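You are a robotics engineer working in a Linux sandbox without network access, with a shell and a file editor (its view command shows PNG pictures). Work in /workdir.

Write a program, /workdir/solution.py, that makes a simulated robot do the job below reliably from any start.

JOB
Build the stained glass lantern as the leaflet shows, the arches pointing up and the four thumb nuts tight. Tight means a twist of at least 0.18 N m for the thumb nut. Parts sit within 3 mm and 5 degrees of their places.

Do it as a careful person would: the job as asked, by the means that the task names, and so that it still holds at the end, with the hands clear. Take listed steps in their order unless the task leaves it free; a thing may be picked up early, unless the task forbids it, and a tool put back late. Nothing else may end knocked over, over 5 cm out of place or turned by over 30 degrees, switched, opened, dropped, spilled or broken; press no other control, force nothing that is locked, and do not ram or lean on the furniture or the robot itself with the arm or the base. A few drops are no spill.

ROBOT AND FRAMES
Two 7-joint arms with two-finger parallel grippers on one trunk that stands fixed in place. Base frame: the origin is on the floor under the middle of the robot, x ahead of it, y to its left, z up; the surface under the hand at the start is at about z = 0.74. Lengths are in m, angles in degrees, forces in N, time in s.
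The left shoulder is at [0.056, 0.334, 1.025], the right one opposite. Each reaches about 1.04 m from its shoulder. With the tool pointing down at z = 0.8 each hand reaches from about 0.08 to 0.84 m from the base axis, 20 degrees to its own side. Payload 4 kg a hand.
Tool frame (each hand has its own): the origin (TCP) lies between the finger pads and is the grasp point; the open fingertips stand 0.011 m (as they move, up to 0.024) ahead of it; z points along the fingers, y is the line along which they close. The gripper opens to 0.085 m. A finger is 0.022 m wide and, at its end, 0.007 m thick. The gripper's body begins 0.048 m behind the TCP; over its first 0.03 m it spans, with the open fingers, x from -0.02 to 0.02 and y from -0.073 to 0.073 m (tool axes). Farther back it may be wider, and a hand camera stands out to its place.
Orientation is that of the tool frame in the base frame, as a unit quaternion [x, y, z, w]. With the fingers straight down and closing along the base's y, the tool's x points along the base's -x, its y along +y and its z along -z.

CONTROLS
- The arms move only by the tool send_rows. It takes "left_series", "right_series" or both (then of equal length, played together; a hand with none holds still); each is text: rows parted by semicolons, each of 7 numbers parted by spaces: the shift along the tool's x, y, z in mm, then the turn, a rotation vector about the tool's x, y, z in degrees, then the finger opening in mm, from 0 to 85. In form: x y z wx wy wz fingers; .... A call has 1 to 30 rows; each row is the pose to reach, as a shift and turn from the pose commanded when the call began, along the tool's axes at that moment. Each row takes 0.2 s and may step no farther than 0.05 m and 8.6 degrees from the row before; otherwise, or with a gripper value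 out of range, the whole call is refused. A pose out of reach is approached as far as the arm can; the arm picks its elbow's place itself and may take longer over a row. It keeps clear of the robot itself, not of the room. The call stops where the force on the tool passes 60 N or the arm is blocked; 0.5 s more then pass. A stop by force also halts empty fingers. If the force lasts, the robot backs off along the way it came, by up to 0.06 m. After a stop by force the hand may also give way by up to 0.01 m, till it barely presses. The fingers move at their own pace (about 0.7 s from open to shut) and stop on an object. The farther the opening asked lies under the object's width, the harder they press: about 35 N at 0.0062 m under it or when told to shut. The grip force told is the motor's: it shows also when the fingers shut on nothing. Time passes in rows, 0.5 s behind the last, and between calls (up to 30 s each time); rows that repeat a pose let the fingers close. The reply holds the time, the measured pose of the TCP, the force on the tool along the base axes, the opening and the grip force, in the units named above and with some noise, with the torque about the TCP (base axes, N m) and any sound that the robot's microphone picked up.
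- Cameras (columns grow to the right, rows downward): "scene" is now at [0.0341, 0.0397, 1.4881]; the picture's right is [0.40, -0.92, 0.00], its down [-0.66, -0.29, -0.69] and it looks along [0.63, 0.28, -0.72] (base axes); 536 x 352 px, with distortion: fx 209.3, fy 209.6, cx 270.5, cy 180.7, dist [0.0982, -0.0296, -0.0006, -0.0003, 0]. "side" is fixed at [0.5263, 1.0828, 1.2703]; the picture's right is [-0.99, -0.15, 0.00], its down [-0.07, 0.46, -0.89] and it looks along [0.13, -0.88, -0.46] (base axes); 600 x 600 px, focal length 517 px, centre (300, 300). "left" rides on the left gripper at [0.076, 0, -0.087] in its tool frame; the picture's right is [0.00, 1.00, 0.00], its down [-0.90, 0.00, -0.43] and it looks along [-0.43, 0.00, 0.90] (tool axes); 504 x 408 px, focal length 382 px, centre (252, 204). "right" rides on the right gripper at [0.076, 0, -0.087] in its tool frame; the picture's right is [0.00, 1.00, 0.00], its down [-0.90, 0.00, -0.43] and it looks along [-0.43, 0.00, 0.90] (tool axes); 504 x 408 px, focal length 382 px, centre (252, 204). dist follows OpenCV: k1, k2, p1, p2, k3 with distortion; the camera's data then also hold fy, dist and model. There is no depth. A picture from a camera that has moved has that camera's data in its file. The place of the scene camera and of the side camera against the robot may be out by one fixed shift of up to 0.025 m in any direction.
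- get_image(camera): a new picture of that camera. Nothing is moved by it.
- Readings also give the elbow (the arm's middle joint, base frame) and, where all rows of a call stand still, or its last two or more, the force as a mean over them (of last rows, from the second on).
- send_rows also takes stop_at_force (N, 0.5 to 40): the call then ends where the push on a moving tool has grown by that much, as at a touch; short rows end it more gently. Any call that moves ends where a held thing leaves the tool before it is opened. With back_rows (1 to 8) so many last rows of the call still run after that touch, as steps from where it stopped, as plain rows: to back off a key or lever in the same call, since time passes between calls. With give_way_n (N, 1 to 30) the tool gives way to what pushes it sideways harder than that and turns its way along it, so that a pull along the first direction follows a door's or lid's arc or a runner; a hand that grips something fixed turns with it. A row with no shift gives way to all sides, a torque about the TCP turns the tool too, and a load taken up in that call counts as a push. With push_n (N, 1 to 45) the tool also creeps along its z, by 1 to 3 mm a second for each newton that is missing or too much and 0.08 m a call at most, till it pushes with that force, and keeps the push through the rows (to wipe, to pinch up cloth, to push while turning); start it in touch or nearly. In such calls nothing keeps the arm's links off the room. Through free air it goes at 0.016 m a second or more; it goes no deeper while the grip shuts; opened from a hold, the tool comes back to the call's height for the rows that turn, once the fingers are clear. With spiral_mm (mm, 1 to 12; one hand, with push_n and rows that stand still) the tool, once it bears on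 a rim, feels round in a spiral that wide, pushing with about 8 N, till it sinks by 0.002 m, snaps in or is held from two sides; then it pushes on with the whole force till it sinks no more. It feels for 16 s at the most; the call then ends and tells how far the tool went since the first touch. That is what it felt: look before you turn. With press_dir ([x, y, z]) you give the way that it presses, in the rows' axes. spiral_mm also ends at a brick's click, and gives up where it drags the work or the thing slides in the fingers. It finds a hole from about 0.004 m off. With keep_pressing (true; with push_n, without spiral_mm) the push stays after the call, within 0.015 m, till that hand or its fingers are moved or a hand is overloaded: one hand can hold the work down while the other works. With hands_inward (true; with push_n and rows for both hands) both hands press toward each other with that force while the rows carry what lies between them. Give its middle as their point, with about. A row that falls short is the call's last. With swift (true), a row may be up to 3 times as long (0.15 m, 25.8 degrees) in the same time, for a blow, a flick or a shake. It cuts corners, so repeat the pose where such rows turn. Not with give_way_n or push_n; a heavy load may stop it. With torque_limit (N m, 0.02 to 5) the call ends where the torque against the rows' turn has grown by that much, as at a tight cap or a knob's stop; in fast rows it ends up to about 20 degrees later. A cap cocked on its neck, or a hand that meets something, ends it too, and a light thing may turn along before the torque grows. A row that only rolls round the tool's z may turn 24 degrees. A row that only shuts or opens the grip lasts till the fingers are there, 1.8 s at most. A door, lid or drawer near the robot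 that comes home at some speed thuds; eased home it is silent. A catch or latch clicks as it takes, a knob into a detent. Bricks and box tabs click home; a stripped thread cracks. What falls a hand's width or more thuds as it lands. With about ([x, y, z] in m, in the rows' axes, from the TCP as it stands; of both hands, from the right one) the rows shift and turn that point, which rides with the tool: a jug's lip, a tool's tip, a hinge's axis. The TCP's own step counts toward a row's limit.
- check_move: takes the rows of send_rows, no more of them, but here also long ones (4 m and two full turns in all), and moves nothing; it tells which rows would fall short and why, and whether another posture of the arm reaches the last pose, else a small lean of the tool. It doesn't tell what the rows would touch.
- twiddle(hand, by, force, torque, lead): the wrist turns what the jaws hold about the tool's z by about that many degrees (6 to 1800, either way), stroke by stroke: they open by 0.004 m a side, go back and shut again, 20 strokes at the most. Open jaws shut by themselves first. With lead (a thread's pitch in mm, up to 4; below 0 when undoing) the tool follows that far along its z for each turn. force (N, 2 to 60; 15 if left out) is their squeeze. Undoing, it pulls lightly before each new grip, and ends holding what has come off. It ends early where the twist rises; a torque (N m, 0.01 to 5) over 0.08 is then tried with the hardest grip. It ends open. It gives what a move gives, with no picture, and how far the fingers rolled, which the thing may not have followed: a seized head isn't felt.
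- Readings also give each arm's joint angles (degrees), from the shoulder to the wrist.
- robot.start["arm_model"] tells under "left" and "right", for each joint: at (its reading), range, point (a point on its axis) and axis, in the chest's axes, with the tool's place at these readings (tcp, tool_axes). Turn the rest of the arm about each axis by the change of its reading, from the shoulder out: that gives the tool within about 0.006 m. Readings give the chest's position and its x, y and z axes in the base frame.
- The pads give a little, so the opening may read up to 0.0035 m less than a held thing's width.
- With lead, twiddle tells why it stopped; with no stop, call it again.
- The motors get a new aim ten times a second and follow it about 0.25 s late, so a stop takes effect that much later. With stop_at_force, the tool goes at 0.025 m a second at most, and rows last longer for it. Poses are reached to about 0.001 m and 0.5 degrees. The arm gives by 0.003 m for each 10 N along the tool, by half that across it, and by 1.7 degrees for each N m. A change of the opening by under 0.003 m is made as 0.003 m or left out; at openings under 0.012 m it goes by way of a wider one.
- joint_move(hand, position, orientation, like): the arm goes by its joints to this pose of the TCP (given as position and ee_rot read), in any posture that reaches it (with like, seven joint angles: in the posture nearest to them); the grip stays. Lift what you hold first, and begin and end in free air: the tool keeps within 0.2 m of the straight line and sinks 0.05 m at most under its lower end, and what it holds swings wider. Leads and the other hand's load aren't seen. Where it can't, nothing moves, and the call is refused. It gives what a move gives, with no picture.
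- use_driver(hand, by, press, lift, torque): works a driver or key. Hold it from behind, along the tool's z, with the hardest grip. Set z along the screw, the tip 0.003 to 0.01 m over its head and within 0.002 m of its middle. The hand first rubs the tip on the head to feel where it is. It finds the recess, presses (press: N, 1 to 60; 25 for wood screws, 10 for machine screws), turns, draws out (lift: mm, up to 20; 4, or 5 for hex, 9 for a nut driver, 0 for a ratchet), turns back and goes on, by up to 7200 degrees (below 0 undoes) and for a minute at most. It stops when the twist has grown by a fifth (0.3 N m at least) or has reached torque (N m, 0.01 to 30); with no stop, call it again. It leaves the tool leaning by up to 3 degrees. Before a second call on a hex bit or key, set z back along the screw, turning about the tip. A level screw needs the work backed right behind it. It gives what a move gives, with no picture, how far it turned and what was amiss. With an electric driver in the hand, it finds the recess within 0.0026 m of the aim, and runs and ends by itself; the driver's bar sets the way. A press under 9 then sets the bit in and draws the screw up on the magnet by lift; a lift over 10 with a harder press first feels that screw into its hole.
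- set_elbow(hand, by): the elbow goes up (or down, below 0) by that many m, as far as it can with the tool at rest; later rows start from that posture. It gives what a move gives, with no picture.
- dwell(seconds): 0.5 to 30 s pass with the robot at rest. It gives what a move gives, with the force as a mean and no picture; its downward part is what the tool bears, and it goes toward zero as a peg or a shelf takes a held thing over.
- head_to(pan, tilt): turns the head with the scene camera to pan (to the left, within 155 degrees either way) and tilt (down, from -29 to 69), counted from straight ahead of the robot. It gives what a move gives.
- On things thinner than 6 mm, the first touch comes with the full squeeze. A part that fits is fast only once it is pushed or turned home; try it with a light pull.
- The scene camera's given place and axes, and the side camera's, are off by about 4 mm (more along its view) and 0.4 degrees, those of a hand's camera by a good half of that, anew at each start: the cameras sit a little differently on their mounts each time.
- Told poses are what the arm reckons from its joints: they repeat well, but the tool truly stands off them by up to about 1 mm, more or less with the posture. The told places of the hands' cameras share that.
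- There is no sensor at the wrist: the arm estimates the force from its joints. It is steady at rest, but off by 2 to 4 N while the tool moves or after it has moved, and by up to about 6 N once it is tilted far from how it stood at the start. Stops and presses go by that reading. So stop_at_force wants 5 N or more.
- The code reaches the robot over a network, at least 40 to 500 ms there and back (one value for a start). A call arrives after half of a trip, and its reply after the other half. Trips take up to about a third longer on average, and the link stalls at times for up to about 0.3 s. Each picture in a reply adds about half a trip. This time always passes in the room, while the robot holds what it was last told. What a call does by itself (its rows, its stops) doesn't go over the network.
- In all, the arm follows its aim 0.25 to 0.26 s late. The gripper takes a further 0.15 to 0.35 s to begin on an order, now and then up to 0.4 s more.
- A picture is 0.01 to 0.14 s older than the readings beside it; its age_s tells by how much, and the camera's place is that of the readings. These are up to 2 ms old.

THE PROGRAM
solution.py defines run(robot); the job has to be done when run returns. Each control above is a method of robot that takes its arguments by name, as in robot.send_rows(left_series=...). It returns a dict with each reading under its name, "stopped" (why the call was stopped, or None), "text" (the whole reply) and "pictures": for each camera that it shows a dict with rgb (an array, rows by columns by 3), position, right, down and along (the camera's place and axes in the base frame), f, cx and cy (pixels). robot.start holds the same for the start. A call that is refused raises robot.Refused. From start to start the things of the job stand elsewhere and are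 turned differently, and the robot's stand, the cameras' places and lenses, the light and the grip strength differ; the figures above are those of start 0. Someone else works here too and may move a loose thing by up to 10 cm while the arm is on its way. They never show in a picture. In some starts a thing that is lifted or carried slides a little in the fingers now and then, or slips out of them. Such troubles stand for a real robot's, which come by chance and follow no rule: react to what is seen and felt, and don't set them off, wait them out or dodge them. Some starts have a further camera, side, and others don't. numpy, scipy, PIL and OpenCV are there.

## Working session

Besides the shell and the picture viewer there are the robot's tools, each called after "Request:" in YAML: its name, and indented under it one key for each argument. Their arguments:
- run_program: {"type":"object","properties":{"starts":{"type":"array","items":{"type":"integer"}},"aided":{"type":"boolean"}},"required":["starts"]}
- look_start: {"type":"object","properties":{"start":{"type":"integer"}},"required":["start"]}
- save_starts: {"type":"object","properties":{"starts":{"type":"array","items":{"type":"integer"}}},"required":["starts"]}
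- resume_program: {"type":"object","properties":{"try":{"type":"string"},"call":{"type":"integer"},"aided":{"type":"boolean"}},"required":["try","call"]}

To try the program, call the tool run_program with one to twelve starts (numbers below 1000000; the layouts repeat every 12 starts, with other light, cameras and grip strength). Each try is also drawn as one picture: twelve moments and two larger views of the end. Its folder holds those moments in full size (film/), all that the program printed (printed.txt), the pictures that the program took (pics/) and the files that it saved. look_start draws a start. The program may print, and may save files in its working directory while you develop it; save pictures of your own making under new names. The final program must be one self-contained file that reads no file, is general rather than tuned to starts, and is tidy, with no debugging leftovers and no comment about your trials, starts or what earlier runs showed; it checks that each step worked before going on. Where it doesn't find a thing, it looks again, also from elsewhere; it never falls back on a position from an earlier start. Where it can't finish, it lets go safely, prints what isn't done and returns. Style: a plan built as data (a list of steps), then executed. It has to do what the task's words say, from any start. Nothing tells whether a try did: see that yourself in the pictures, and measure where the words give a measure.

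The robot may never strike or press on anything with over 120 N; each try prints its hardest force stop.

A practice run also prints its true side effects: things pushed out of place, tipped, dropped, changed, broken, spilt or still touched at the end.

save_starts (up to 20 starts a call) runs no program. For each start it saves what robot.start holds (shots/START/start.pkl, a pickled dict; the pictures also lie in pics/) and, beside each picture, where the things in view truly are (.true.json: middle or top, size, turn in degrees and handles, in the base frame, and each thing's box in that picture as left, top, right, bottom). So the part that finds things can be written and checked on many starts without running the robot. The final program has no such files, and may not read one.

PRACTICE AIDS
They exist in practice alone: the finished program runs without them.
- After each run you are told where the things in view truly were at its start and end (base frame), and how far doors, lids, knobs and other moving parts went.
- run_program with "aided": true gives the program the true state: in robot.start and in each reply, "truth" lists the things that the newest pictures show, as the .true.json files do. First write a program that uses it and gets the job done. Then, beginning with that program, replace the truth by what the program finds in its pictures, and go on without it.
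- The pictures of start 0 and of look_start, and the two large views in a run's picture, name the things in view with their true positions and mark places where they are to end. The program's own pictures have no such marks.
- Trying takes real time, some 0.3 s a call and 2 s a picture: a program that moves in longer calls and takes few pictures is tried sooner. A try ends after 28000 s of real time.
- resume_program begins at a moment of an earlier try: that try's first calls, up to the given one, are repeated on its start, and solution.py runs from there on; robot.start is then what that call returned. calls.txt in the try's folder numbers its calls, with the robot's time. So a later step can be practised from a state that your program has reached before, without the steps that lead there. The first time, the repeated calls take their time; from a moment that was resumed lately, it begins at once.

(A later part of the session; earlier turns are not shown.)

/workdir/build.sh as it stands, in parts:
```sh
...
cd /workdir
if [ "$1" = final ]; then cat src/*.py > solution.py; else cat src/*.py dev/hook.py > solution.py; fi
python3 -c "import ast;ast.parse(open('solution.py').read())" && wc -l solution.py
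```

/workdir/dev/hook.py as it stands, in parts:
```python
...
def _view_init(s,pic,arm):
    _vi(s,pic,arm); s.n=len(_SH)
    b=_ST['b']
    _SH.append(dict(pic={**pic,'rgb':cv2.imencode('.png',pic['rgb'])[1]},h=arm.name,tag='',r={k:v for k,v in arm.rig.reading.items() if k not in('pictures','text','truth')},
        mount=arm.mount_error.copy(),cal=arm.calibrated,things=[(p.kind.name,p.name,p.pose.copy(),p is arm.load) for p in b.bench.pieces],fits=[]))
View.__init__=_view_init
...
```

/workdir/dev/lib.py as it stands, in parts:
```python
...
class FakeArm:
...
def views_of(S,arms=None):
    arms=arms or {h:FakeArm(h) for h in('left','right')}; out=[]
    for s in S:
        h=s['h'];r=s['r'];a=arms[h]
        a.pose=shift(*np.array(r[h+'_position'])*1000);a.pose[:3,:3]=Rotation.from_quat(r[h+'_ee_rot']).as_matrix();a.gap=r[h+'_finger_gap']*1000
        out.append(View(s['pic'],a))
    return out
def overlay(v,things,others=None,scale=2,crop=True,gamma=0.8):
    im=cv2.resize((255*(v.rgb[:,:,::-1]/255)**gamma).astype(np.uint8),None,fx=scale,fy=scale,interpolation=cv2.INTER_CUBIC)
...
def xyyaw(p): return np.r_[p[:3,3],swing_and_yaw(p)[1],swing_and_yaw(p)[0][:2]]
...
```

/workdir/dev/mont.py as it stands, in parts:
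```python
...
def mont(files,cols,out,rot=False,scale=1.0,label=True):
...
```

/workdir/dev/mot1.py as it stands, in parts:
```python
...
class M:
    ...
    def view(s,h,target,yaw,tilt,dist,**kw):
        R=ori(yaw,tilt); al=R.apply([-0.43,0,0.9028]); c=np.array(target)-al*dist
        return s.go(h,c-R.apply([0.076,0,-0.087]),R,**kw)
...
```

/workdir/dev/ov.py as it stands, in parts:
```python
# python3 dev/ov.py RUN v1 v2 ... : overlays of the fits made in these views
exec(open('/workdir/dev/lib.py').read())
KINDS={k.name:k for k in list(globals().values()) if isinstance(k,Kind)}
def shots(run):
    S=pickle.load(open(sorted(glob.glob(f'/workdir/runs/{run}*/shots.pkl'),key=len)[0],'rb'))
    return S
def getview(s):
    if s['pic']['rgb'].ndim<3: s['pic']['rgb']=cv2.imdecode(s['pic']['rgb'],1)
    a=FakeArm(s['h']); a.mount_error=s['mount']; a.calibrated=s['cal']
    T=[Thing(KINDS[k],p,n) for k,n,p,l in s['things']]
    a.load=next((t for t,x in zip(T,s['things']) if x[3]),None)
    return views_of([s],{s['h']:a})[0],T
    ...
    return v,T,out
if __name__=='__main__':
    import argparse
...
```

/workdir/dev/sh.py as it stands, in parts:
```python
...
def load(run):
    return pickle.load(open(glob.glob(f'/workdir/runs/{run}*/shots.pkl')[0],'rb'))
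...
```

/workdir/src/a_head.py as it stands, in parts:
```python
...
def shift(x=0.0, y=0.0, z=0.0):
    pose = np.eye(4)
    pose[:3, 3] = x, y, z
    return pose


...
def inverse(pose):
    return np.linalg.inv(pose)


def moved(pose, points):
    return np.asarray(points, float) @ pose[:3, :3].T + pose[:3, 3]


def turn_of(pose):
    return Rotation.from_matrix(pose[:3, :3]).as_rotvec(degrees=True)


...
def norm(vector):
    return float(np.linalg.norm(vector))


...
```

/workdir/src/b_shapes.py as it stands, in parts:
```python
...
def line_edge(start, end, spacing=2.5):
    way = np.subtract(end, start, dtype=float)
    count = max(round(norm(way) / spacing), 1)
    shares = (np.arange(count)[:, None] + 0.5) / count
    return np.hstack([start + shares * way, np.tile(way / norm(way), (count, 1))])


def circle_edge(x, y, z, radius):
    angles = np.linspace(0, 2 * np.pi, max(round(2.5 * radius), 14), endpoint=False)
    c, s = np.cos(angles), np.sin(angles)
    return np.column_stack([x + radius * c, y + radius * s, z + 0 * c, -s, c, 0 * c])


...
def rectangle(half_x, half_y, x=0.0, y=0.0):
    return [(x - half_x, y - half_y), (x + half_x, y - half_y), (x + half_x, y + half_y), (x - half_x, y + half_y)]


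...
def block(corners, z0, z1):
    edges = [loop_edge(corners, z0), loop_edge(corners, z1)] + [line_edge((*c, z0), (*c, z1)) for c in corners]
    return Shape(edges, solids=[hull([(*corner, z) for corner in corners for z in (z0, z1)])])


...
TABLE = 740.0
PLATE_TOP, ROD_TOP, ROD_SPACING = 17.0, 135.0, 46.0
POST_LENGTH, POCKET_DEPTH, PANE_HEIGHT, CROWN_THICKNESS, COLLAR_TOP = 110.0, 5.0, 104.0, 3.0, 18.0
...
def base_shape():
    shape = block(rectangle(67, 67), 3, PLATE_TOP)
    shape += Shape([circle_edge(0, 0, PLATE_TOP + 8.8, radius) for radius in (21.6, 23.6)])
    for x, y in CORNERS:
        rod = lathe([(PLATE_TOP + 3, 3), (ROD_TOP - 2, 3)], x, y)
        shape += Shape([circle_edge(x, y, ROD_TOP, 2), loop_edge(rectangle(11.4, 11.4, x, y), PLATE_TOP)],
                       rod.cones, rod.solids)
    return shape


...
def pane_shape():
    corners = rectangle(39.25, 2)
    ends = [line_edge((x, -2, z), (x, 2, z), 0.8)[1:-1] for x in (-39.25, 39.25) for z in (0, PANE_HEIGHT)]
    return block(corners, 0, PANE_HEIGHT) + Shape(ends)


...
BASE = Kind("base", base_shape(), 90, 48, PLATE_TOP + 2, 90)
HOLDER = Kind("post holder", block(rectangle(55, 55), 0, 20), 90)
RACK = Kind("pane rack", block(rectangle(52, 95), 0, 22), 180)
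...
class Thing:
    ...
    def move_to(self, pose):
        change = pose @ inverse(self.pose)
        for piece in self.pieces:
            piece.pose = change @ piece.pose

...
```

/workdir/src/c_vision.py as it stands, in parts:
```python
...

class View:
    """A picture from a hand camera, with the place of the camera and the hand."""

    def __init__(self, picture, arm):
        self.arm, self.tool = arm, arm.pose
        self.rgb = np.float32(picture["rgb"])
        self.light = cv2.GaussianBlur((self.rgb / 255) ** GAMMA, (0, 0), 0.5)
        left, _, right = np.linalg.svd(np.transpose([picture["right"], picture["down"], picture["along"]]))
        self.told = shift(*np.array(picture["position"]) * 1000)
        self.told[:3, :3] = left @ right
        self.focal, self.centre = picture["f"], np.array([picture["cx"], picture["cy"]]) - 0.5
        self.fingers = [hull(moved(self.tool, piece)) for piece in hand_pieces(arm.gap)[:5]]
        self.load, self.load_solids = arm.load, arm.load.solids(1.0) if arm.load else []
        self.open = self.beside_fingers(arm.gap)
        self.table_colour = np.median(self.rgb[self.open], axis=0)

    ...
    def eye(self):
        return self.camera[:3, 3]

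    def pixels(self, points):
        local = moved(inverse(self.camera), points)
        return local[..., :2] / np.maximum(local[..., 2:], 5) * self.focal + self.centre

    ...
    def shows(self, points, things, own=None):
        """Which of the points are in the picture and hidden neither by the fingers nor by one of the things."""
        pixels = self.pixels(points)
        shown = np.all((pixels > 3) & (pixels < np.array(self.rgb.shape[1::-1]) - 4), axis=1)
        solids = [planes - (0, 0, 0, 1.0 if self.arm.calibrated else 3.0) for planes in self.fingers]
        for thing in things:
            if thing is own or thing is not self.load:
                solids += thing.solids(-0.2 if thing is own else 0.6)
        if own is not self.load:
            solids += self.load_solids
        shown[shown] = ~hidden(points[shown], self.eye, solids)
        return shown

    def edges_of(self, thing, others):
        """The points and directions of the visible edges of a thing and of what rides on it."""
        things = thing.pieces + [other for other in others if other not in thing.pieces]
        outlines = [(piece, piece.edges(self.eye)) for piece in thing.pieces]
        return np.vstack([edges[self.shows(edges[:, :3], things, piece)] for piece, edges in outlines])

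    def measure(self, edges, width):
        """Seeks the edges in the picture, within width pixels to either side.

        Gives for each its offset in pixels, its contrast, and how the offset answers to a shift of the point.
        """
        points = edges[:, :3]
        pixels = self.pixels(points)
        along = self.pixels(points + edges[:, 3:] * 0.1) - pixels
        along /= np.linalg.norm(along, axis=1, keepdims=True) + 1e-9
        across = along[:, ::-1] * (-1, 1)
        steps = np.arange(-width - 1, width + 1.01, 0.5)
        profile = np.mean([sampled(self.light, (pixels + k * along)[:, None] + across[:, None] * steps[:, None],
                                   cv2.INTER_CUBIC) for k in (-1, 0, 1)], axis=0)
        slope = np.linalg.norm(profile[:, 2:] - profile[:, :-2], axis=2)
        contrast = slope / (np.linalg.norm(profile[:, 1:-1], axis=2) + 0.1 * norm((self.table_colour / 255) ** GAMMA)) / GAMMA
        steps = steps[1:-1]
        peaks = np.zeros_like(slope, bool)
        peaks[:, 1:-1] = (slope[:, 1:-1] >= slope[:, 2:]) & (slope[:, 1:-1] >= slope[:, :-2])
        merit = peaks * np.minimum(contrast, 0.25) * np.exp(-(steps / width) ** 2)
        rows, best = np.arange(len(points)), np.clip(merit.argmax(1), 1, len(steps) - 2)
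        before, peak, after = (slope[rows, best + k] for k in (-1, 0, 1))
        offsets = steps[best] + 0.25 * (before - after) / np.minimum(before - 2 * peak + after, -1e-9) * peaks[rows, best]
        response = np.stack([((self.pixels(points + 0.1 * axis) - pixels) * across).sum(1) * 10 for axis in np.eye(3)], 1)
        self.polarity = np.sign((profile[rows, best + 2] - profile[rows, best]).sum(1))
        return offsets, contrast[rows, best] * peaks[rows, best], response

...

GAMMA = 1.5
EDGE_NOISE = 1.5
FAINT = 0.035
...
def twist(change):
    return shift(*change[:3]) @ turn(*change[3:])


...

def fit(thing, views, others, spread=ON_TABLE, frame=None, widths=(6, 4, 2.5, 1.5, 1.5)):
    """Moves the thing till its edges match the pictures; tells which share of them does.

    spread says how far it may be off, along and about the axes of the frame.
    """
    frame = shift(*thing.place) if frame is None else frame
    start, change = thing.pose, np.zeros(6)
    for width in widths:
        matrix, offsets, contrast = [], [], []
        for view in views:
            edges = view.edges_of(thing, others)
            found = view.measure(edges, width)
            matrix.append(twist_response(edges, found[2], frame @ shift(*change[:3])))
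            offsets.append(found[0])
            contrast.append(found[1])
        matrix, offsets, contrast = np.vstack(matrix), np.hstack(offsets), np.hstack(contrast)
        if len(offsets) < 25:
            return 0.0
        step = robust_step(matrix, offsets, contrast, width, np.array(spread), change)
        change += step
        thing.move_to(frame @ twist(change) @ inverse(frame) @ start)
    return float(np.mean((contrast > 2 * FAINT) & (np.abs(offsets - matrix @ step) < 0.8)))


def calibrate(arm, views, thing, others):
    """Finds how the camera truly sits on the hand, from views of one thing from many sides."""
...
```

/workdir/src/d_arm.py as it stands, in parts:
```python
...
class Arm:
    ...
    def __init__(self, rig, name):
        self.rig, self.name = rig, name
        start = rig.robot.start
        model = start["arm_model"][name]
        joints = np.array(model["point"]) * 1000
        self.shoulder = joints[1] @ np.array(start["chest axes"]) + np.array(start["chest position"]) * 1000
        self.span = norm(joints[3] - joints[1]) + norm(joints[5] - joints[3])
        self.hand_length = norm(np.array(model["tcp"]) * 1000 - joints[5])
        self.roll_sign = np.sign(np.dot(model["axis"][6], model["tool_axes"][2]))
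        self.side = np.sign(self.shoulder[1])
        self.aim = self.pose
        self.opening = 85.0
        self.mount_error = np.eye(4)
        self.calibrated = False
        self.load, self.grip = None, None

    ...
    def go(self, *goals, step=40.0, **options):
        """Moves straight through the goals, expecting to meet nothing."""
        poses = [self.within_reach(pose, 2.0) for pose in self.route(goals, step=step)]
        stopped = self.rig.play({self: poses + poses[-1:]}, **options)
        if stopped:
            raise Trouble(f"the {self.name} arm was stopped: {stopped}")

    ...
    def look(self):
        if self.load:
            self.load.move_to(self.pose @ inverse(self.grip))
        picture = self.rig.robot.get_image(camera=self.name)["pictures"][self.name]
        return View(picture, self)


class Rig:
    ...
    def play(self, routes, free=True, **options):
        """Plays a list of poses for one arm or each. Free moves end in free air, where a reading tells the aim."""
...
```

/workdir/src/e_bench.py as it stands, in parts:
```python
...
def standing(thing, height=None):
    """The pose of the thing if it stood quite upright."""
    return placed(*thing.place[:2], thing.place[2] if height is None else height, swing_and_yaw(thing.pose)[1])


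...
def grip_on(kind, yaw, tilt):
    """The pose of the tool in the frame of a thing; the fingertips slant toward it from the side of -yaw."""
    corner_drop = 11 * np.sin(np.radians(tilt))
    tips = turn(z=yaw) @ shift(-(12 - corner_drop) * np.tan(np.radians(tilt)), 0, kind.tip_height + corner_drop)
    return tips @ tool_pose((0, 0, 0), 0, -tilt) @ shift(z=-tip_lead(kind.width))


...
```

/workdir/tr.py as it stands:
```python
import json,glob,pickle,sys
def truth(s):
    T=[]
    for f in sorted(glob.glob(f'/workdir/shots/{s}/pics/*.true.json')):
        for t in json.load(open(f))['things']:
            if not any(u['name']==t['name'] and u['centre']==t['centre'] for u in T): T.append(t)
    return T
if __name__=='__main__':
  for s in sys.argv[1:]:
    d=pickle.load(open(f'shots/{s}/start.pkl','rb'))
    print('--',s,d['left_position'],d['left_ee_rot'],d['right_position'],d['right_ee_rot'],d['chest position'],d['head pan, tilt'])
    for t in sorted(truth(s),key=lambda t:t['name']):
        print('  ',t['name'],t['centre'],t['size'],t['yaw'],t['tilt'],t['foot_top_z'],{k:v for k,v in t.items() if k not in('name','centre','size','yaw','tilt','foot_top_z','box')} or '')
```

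View /workdir/v/m.png

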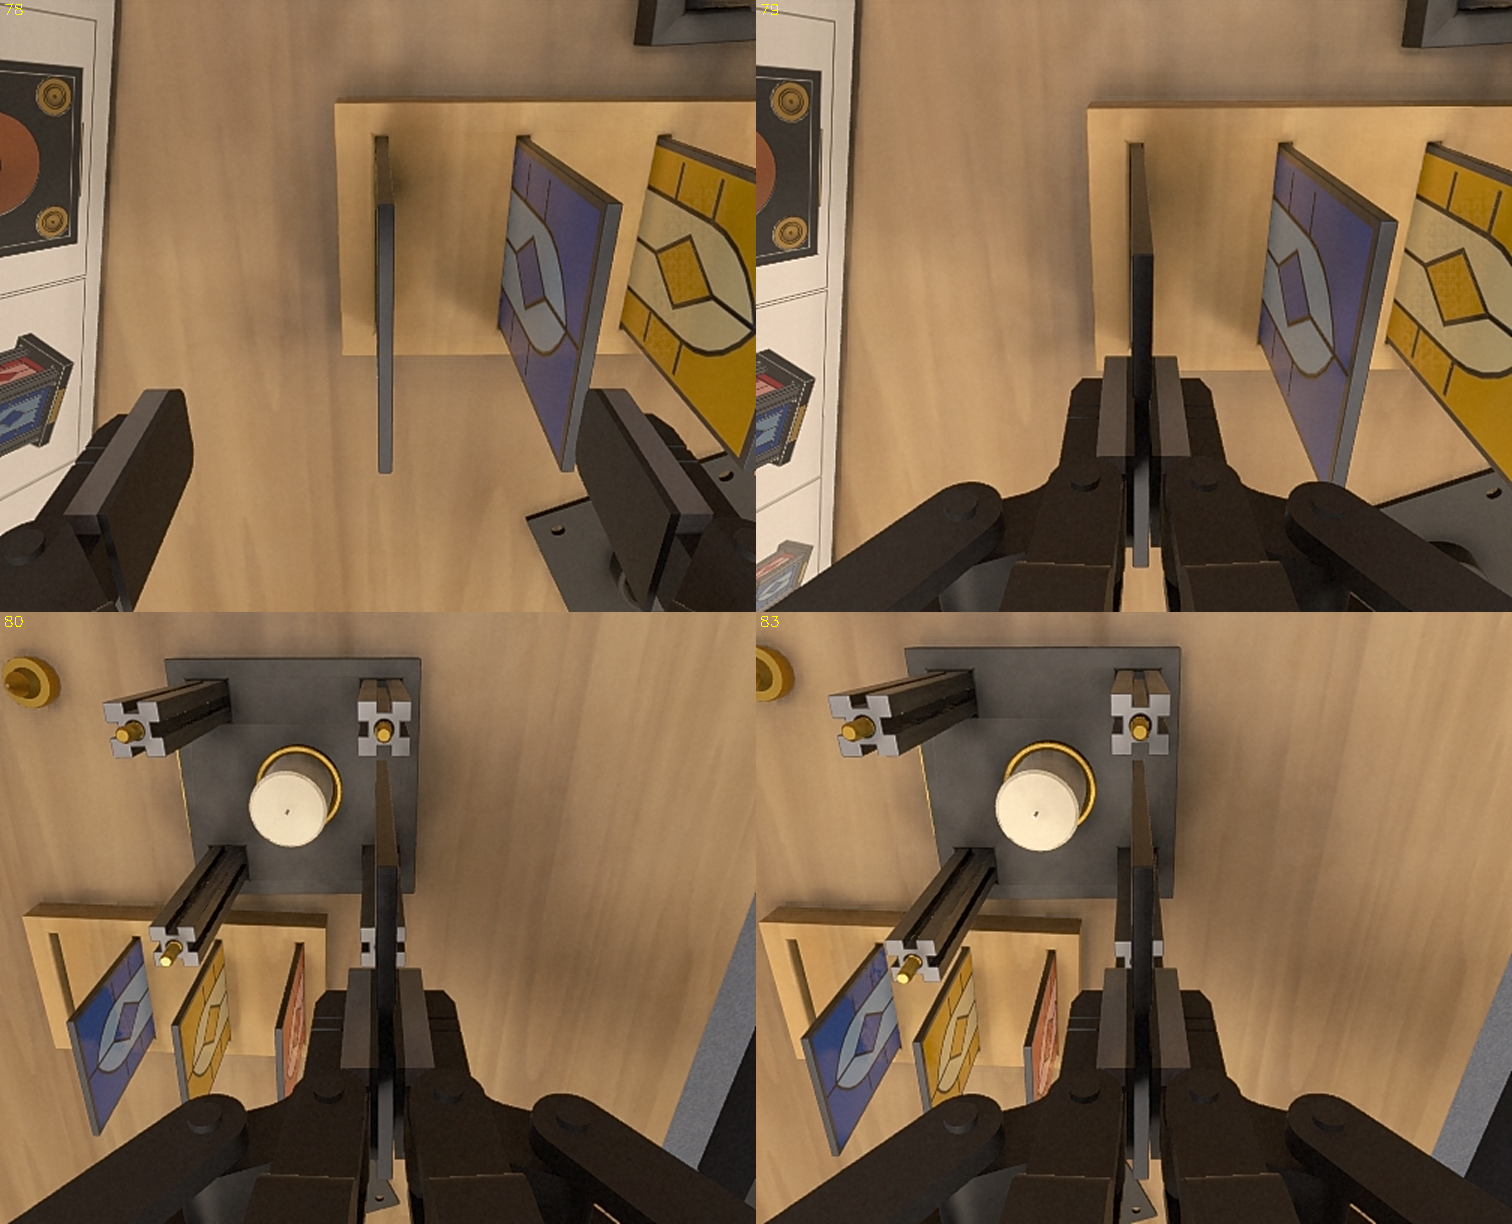

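```bash
cd /workdir; python3 tr.py 10 | cut -c1-200; python3 - <<'E'
import pickle
S=pickle.load(open('runs/010_start10/shots.pkl','rb'))
print({k:v for k,v in S[80]['pic'].items() if k!='rgb'})
print(S[80]['r'])
d=pickle.load(open('shots/10/start.pkl','rb'))
print({k:v for k,v in d['pictures']['left'].items() if k!='rgb'}, d['left_position'], d['left_ee_rot'])
E
cat runs/010_start10/calls.txt | sed -n 195,215p | cut -c1-200; cat dev/t_fine.py
```

```text
-- 10 [0.4955, 0.2228, 1.0638] [0.0, 1.0, -0.002, 0.001] [0.4406, -0.1311, 1.0418] [0.0, 1.0, 0.0, 0.0] [-0.0001, -0.0001, 1.0247] [13.9, 57.7]
   blue pane [0.653, 0.215, 0.798] [0.079, 0.004, 0.104] -90.0 0 [0.746, 0.85] 
   candle [0.705, -0.071, 0.765] [0.038, 0.038, 0.05] 178.0 0 [0.74, 0.79] 
   corner post [0.516, -0.066, 0.801] [0.02, 0.02, 0.11] -111.0 0 [0.746, 0.856] 
   corner post [0.492, -0.128, 0.801] [0.02, 0.02, 0.11] -111.0 0 [0.746, 0.856] 
   corner post [0.577, -0.09, 0.801] [0.02, 0.02, 0.11] -111.0 0 [0.746, 0.856] 
   corner post [0.553, -0.152, 0.801] [0.02, 0.02, 0.11] -111.0 0 [0.746, 0.856] 
   crown plate [0.546, 0.413, 0.749] [0.12, 0.12, 0.018] -156.0 0 [0.74, 0.758] 
   green pane [0.705, 0.215, 0.798] [0.079, 0.004, 0.104] -90.0 0 [0.746, 0.85] 
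   lantern base [0.548, 0.075, 0.807] [0.134, 0.135, 0.135] 93.0 0 [0.74, 0.875] 
   lantern roof [0.821, 0.011, 0.775] [0.072, 0.072, 0.071] -64.0 0 [0.74, 0.811] 
   red pane [0.549, 0.215, 0.798] [0.079, 0.004, 0.104] -90.0 0 [0.746, 0.85] 
   thumb nut [0.708, -0.244, 0.754] [0.026, 0.026, 0.029] -61.0 0 [0.74, 0.769] 
   thumb nut [0.58, -0.292, 0.754] [0.026, 0.026, 0.029] 143.0 0 [0.74, 0.769] 
   thumb nut [0.882, -0.123, 0.754] [0.026, 0.026, 0.029] 153.0 0 [0.74, 0.769] 
   thumb nut [0.694, 0.027, 0.754] [0.026, 0.026, 0.029] 66.0 0 [0.74, 0.769] 
   yellow pane [0.601, 0.215, 0.798] [0.079, 0.004, 0.104] -90.0 0 [0.746, 0.85] 
{'position': array([ 0.5054, -0.0024,  1.0811]), 'right': array([-0.999 , -0.045 , -0.0014]), 'down': array([-0.0409,  0.8956,  0.4431]), 'along': array([-0.0186,  0.4426, -0.8965]), 'f': 382.3, 'cx': 252.0, 'cy': 204.0, 'age_s': 0.05}
{'stopped': None, 'time': 348.1, 'left_position': [0.5025, 0.0729, 0.9948], 'left_ee_rot': [0.723, -0.691, -0.004, -0.004], 'left_force': [0.8, -0.6, 1.5], 'left_wrist_torque': [-0.11, 0.2, -0.01], 'left_finger_gap': 0.004, 'left_gripper_force': 41.6, 'left_joint angles': [10.7, 34.5, -35.3, 74.6, 20.1, 77.4, 41.7], 'left_elbow': [0.2921, 0.2931, 1.3741], 'right_position': [0.4011, -0.5202, 1.1002], 'right_ee_rot': [1.0, 0.002, 0.001, 0.001], 'right_force': [0.7, 0.4, -1.4], 'right_wrist_torque': [-0.07, 0.01, -0.2], 'right_finger_gap': 0.0853, 'right_gripper_force': 0.1, 'right_joint angles': [3.5, 11.7, 41.6, 85.8, -7.8, 85.2, 38.4], 'right_elbow': [0.15, -0.3311, 1.436], "left joints allow a turn about the tool's z of": [160.0, -280.0], 'chest position': [-0.0001, -0.0001, 1.0247], 'chest axes': [[1.0, 0.0, 0.0], [0.0, 1.0, 0.0], [0.0, 0.0, 1.0]], 'head pan, tilt': [13.9, 57.7]}
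{'position': array([0.4196, 0.2245, 1.1513]), 'right': array([ 5.0e-04,  1.0e+00, -2.3e-03]), 'down': array([9.013e-01, 6.000e-04, 4.331e-01]), 'along': array([ 0.4331, -0.0023, -0.9013]), 'f': 382.3, 'cx': 252.0, 'cy': 204.0, 'age_s': 0.047} [0.4955, 0.2228, 1.0638] [0.0, 1.0, -0.002, 0.001]
195 323.8 s get_image
196 328.4 s send_rows
197 332.4 s send_rows
198 332.5 s get_image
199 337.5 s send_rows
200 337.6 s get_image
201 339.7 s send_rows
202 341.9 s send_rows
203 343.1 s send_rows
204 344.6 s send_rows
205 344.7 s get_image
206 348.1 s send_rows
207 348.2 s get_image
208 349.8 s send_rows
209 349.9 s get_image
210 351.2 s send_rows
211 351.4 s get_image
212 352.7 s send_rows
213 352.8 s get_image
214 354.2 s send_rows
215 354.3 s get_image
np.set_printoptions(precision=2,suppress=True,linewidth=200)
def cam(robot,h):
    p=robot.get_image(camera=h)['pictures'][h]
    u,_,vt=np.linalg.svd(np.transpose([p['right'],p['down'],p['along']])); T=shift(*np.array(p['position'])*1000); T[:3,:3]=u@vt; return T
def run(robot):
    rig=Rig(robot); L,R=rig.arms; out=[]
    G=tool_pose((590,40,990),180)
    L.go(G); robot.dwell(seconds=3); rig.call('dwell',seconds=0.5)
    C0=cam(robot,'left'); P0=L.pose; M=inverse(P0)@C0; A0=L.aim
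    def six(T): E=inverse(P0)@T; return np.r_[moved(E,(0,0,110))-(0,0,110),turn_of(E)]
    def show(tag):
        a=six(P0@inverse(A0)@L.aim); r=six(L.pose); c1=six(cam(robot,'left')@inverse(M)); rig.call('dwell',seconds=1.5); r2=six(L.pose); c2=six(cam(robot,'left')@inverse(M))
        out.append(f'{tag:14s} aim {a} | reply {r-a} | pic {c1-a} | later {c2-a}')
    for d in [(0.3,0,0),(0.3,0,0),(0.3,0,0),(-0.3,0,0),(-0.6,0,0),(0,0.3,0),(0,0.6,0),(0,-0.6,0),(0,-0.3,0),(0,0,3),(0,0,-3)]:
        L.go(L.aim@shift(*d),free=False); show(str(d))
    for d in [(0.3,0,0),(-0.3,0,0),(0,0.3,0),(0,-0.3,0),(0,0,0.4),(0,0,-0.4)]:
        L.go(L.aim@shift(z=110)@turn(*d)@shift(z=-110),free=False); show('r'+str(d))
    for d in [(0,0,20),(0,0,-20),(0,30,0),(0,-30,0),(30,0,0),(-30,0,0)]:
        L.go(L.aim@shift(*d),free=False,step=10); show(str(d))
    open('log.txt','w').write('\n'.join(out))
```

```bash
cd /workdir; python3 - <<'E'
import re
def sub(f,a,b,n=1):
    s=open(f).read(); assert a in s,(f,a); open(f,'w').write(s.replace(a,b) if n==0 else s.replace(a,b,n))
f='src/b_shapes.py'
sub(f,"PLATE_TOP, ROD_TOP, ROD_SPACING = 17.0,","PLATE_TOP, ROD_TOP, ROD_SPACING = 18.0,")
sub(f,"shape = block(rectangle(67, 67), 3, PLATE_TOP)","shape = block(rectangle(67, 67), 4, PLATE_TOP)")
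sub(f,"circle_edge(0, 0, PLATE_TOP + 8.8, radius)","circle_edge(0, 0, PLATE_TOP + 8.5, radius)")
sub(f,"line_edge((x, -2, z), (x, 2, z), 0.8)[1:-1]","line_edge((x, -1, z), (x, 1, z), 0.15)")
f='src/c_vision.py'
sub(f,"""        self.arm, self.tool = arm, arm.pose
        self.rgb = np.float32(picture["rgb"])
        self.light = cv2.GaussianBlur((self.rgb / 255) ** GAMMA, (0, 0), 0.5)
        left, _, right = np.linalg.svd(np.transpose([picture["right"], picture["down"], picture["along"]]))
        self.told = shift(*np.array(picture["position"]) * 1000)
        self.told[:3, :3] = left @ right
""","""        self.arm, self.told = arm, camera_pose(picture)
        self.tool = self.told @ inverse(arm.mount)
        self.rgb = np.float32(picture["rgb"])
        self.light = cv2.GaussianBlur(self.rgb, (0, 0), 0.5)
""")
sub(f,"""        self.load, self.load_solids = arm.load, arm.load.solids(1.0) if arm.load else []
""","""        self.load = arm.load
        self.load_solids = Thing(arm.load.kind, self.tool @ inverse(arm.grip)).solids(1.0) if arm.load else []
""")
sub(f,"""class View:
""","""def camera_pose(picture):
    left, _, right = np.linalg.svd(np.transpose([picture["right"], picture["down"], picture["along"]]))
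    pose = shift(*np.array(picture["position"]) * 1000)
    pose[:3, :3] = left @ right
    return pose


class View:
""")
sub(f,"""        solids = [planes - (0, 0, 0, 1.0 if self.arm.calibrated else 3.0) for planes in self.fingers]
""","""        margin = 3.0 if not self.arm.calibrated else 0.0 if own and own is self.load else 1.0
        solids = [planes - (0, 0, 0, margin) for planes in self.fingers]
""")
sub(f," + 0.1 * norm((self.table_colour / 255) ** GAMMA)) / GAMMA"," + 0.15 * norm(self.table_colour))")
sub(f,"""        self.polarity = np.sign((profile[rows, best + 2] - profile[rows, best]).sum(1))
""","")
sub(f,"GAMMA = 1.5\n","")
sub(f,"""widths=(6, 4, 2.5, 1.5, 1.5)):
    \"\"\"Moves the thing till its edges match the pictures; tells which share of them does.

    spread says how far it may be off, along and about the axes of the frame.
    \"\"\"
    frame = shift(*thing.place) if frame is None else frame
    start, change = thing.pose, np.zeros(6)
""","""widths=(6, 4, 2.5, 1.5, 1.5), guess=(0,) * 6):
    \"\"\"Moves the thing till its edges match the pictures; tells which share of them does.

    spread says how far it may be off, along and about the axes of the frame, and guess where to begin.
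    \"\"\"
    frame = shift(*thing.place) if frame is None else frame
    start, change = thing.pose, np.array(guess, float)
    thing.move_to(frame @ twist(change) @ inverse(frame) @ start)
""")
f='src/d_arm.py'
sub(f,"""        self.mount_error = np.eye(4)
""","""        self.mount, self.mount_error = inverse(self.pose) @ camera_pose(start["pictures"][name]), np.eye(4)
""")
sub(f,"""        if self.load:
            self.load.move_to(self.pose @ inverse(self.grip))
        picture = self.rig.robot.get_image(camera=self.name)["pictures"][self.name]
        return View(picture, self)
""","""        view = View(self.rig.robot.get_image(camera=self.name)["pictures"][self.name], self)
        if self.load:
            self.load.move_to(view.tool @ inverse(self.grip))
        return view
""")
sub(f,"stopped = self.rig.play({self: poses + poses[-1:]}, **options)","stopped = self.rig.play({self: poses + poses[-1:] * 2}, **options)")
f='dev/lib.py'
sub(f,"a.gap=r[h+'_finger_gap']*1000\n","a.gap=r[h+'_finger_gap']*1000\n        a.mount=s.get('mount0') if 'mount0' in s else inverse(a.pose)@camera_pose(s['pic'])\n        if a.load: a.grip=inverse(a.load.pose)@camera_pose(s['pic'])@inverse(a.mount)\n")
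f='dev/hook.py'
sub(f,"mount=arm.mount_error.copy(),","mount=arm.mount_error.copy(),mount0=arm.mount,grip=arm.grip,")
sub(f,"p.pose.copy(),p is arm.load)","s.tool@inverse(arm.grip) if p is arm.load else p.pose.copy(),p is arm.load)")
E
cat > /tmp/t1.py <<'E'
exec(open('/workdir/dev/ov.py').read().split("if __name__")[0])
S=shots('010')
# calibration again with new base dims, then in-hand pane fits with an absolute prior
A={'left':FakeArm('left')}
for s in S: 
    if s['pic']['rgb'].ndim<3: s['pic']['rgb']=cv2.imdecode(s['pic']['rgb'],1)
V=views_of(S[13:18],A); T=getview(S[13])[1]; b=[t for t in T if t.kind is BASE][0]
print(calibrate(A['left'],V,b,T)[6:12],xyyaw(b.pose))
for i in (18,38,39,48,49,77,78):
    v=views_of([S[i]],A)[0]; T=getview(S[i])[1]
    t=[t for t in T if t.kind is (RACK if i in(18,77,78) else HOLDER)][0]; t.move_to(standing(t,TABLE))
    print(i,round(fit(t,[v],T,(3,3,3,0,0,3)),2),xyyaw(t.pose))
for rng in ((79,86),(89,96),(99,112),(40,47),(50,57)):
  for i in range(*rng):
    S[i]['mount']=A['left'].mount_error
    v,T=getview(S[i]); t=v.load
    g=grip_on(t.kind,0,0)
    if i==rng[0]:
        g=min([grip_on(t.kind,y,0) for y in (0,90,180,270)],key=lambda g:norm(turn_of(inverse(g)@inverse(t.pose)@v.tool))); G=g
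    t.move_to(v.tool@inverse(G)); p0=t.pose
    s=fit(t,[v],T,(2,.6,2,.3,2,.3),v.tool,(8,5,3,2,1.5,1.5))
    E=inverse(v.tool)@t.pose@inverse(p0)@v.tool
    print(i,t.name,'%.2f'%s,len(v.edges_of(t,T)),np.r_[E[:3,3],turn_of(E)],'bottom',moved(inverse(v.tool),t.place))
E
python3 /tmp/t1.py
```

```text
[-1.74 -0.06 -3.67 -0.1   0.16  0.14] [547.44  76.52 739.74   2.66   0.    -0.  ]
18 0.89 [626.63 216.14 738.65  89.95  -0.     0.  ]
38 0.95 [ 534.14 -107.57  738.58   68.71    0.      0.  ]
39 1.0 [ 534.47 -107.6   738.72   68.68    0.      0.  ]
48 0.99 [ 534.44 -107.13  738.3    68.61   -0.      0.  ]
49 0.99 [ 534.64 -107.31  738.7    68.65    0.      0.  ]
77 0.97 [626.98 216.98 738.65  89.89  -0.     0.  ]
78 0.92 [626.73 216.6  739.59  89.86  -0.    -0.  ]
79 green pane 0.92 213 [ 0.99  0.78  0.81  0.06  0.74 -0.27] bottom [  2.4    0.67 109.35]
80 green pane 0.86 235 [ 0.84  0.77  0.81  0.04 -0.39 -0.2 ] bottom [  0.09   0.7  109.36]
81 green pane 0.90 250 [ 1.36  0.59  0.42 -0.01 -0.48 -0.18] bottom [  0.46   0.61 108.96]
82 green pane 0.90 235 [ 0.95  0.54  0.8   0.05 -0.29 -0.32] bottom [  0.4    0.46 109.35]
83 green pane 0.86 239 [ 1.58  0.41 -0.04  0.07 -0.36 -0.23] bottom [  0.89   0.29 108.5 ]
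84 green pane 0.83 241 [ 1.5   0.23  0.14 -0.01 -0.35 -0.18] bottom [  0.84   0.25 108.69]
85 green pane 0.79 254 [ 1.19  0.41  0.97  0.05 -0.23 -0.15] bottom [  0.75   0.32 109.51]
89 yellow pane 0.76 236 [ 0.05  0.54  0.05  0.21  1.09 -0.35] bottom [  2.12   0.14 108.58]
90 yellow pane 0.92 187 [ 1.27 -1.15  0.32  0.02  0.24 -0.15] bottom [  1.73  -1.18 108.87]
91 yellow pane 0.88 211 [ 1.4  -0.94 -0.19  0.12  0.09 -0.11] bottom [  1.58  -1.17 108.36]
92 yellow pane 0.84 206 [ 1.34 -1.16  0.05  0.13  0.12 -0.09] bottom [  1.56  -1.41 108.6 ]
93 yellow pane 0.88 206 [ 1.93 -1.23  0.23  0.12  0.11 -0.12] bottom [  2.13  -1.47 108.77]
94 yellow pane 0.90 187 [ 1.45 -1.13  0.23 -0.05  0.22 -0.18] bottom [  1.87  -1.03 108.78]
95 yellow pane 0.87 210 [ 1.55 -1.07  0.14  0.06  0.27 -0.2 ] bottom [  2.06  -1.2  108.69]
99 red pane 0.85 237 [-0.1   0.52  0.83 -0.02  1.1  -0.3 ] bottom [  1.99   0.54 109.36]
100 red pane 0.86 208 [ 1.31 -1.09  0.21 -0.06 -0.09 -0.15] bottom [  1.14  -0.97 108.76]
101 red pane 0.88 206 [ 1.07 -1.24  0.48  0.12 -0.07 -0.14] bottom [  0.94  -1.46 109.03]
102 red pane 0.86 210 [ 1.46 -1.06  0.44  0.06 -0.19 -0.12] bottom [  1.1   -1.17 108.99]
103 red pane 0.88 189 [ 1.18 -1.07  0.37 -0.02 -0.13 -0.1 ] bottom [  0.94  -1.04 108.92]
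104 red pane 0.89 186 [ 1.3  -1.17  0.53 -0.02 -0.   -0.2 ] bottom [  1.3   -1.13 109.08]
105 red pane 0.87 210 [ 1.1  -0.99  0.38  0.1  -0.16 -0.06] bottom [  0.8   -1.18 108.92]
106 red pane 0.90 188 [ 1.05 -1.06  0.41  0.03 -0.05 -0.2 ] bottom [  0.95  -1.12 108.96]
107 red pane 0.87 210 [ 1.1  -0.98  0.52  0.04 -0.08 -0.12] bottom [  0.94  -1.05 109.07]
108 red pane 0.77 206 [ 1.5  -1.36  0.69  0.23 -0.27 -0.18] bottom [  0.98  -1.8  109.24]
109 red pane 0.84 210 [ 1.   -0.79  0.57  0.25  0.02 -0.02] bottom [  1.04  -1.26 109.12]
110 red pane 0.75 209 [ 0.76 -0.79  0.59  0.71  0.11 -0.03] bottom [  0.97  -2.13 109.13]
111 red pane 0.81 210 [ 0.84 -0.74  0.21  0.16  0.43 -0.06] bottom [  1.66  -1.06 108.76]
40 post 0.92 257 [-1.15 -1.21  1.76 -0.23  0.46  0.  ] bottom [ -0.27  -0.77 112.22]
41 post 0.84 257 [-0.65 -1.04  1.81 -0.26  0.33  0.02] bottom [ -0.01  -0.54 112.27]
42 post 0.78 257 [-0.11 -0.97  1.62 -0.21  0.33  0.03] bottom [  0.52  -0.56 112.08]
43 post 0.79 257 [-0.38 -1.02  1.55 -0.13  0.37  0.03] bottom [  0.34  -0.77 112.01]
44 post 0.83 257 [-0.6  -1.32  1.96 -0.27  0.51  0.02] bottom [  0.38  -0.8  112.42]
45 post 0.83 257 [-0.61 -1.42  1.99 -0.28  0.41  0.02] bottom [  0.19  -0.88 112.45]
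46 post 0.82 257 [-0.14 -0.98  1.88 -0.2   0.33  0.03] bottom [  0.5   -0.6  112.35]
50 post 0.86 257 [-0.23 -1.03  1.33 -0.22  0.17  0.04] bottom [  0.09  -0.61 111.8 ]
51 post 0.78 258 [ 0.27 -1.16  1.31 -0.17  0.78  0.03] bottom [  1.77  -0.83 111.76]
52 post 0.69 258 [-0.07 -1.43  1.4  -0.12  1.47  0.03] bottom [  2.75  -1.2  111.83]
53 post 0.75 258 [ 0.06 -1.12  1.23 -0.09  1.48  0.03] bottom [  2.91  -0.94 111.66]
54 post 0.76 258 [ 0.12 -1.1   1.49 -0.17  0.79  0.03] bottom [  1.65  -0.78 111.94]
55 post 0.76 258 [ 0.12 -1.39  1.44 -0.13  1.36  0.03] bottom [  2.74  -1.14 111.87]
56 post 0.75 258 [ 0.18 -1.22  2.   -0.17  1.28  0.04] bottom [  2.66  -0.89 112.44]
```

```bash
cd /workdir; python3 dev/ov.py 010 79 80 89 90 99 100 105 -c 7 -s 2.6 -n --crop 215 80 295 400
```

```text
(no output)
```

View /workdir/v/m.png

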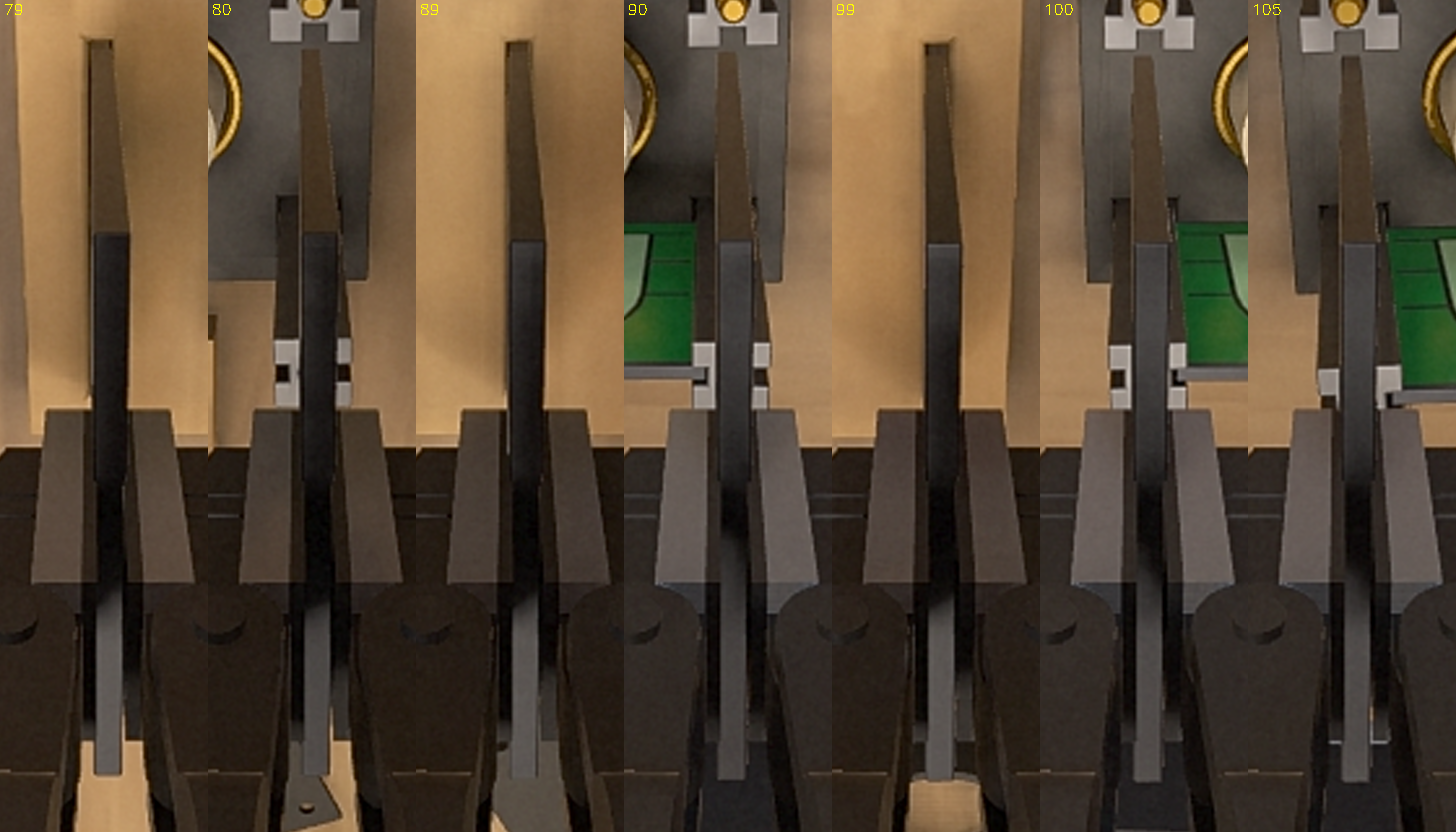

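```bash
cd /workdir; cat > /tmp/t2.py <<'E'
exec(open('/tmp/t1.py').read().split("for i in (18")[0])
ims=[]
for i in (79,80,89,90,99,100,105):
    S[i]['mount']=A['left'].mount_error
    v,T=getview(S[i]); t=v.load
    G=min([grip_on(t.kind,y,0) for y in (0,90,180,270)],key=lambda g:norm(turn_of(inverse(g)@inverse(t.pose)@v.tool)))
    t.move_to(v.tool@inverse(G)); p0=t.pose
    s=fit(t,[v],T,(2,.6,2,.3,2,.3),v.tool,(8,5,3,2,1.5,1.5))
    M=v.arm.mount; print(i,M[:3,3],turn_of(M), moved(inverse(v.tool),v.eye))
    im=cv2.resize(v.rgb[:,:,::-1].astype(np.uint8),None,fx=2.6,fy=2.6,interpolation=cv2.INTER_CUBIC)
    for u in (v.pixels(v.edges_of(t,T)[:,:3])+.5)*2.6-.5: im[int(round(u[1])),int(round(u[0]))]=(0,255,0); im[int(round(u[1]))+1,int(round(u[0]))]=(0,255,0)
    ims.append(im[208:1040,559:767])
mont(ims,7,'v/m.png')
E
python3 /tmp/t2.py
```

```text
[-1.74 -0.06 -3.67 -0.1   0.16  0.14] [547.44  76.52 739.74   2.66   0.    -0.  ]
79 [ 74.2    0.74 -87.3 ] [-19.95 -20.1   88.44] [ 75.84  -0.99 -90.59]
80 [ 74.37   0.49 -87.15] [-20.06 -20.17  88.36] [ 76.02  -1.25 -90.43]
89 [ 74.05   0.3  -87.11] [-20.   -20.08  88.35] [ 75.69  -1.44 -90.4 ]
90 [ 75.29  -0.98 -87.6 ] [-19.74 -19.98  88.43] [ 76.92  -2.71 -90.9 ]
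99 [ 74.52   0.13 -87.69] [-20.01 -20.01  88.33] [ 76.16  -1.6  -90.98]
100 [ 75.67  -1.39 -87.72] [-19.92 -19.88  88.4 ] [ 77.3   -3.13 -91.01]
105 [ 75.59  -1.21 -87.45] [-19.92 -20.01  88.39] [ 77.23  -2.95 -90.74]
```

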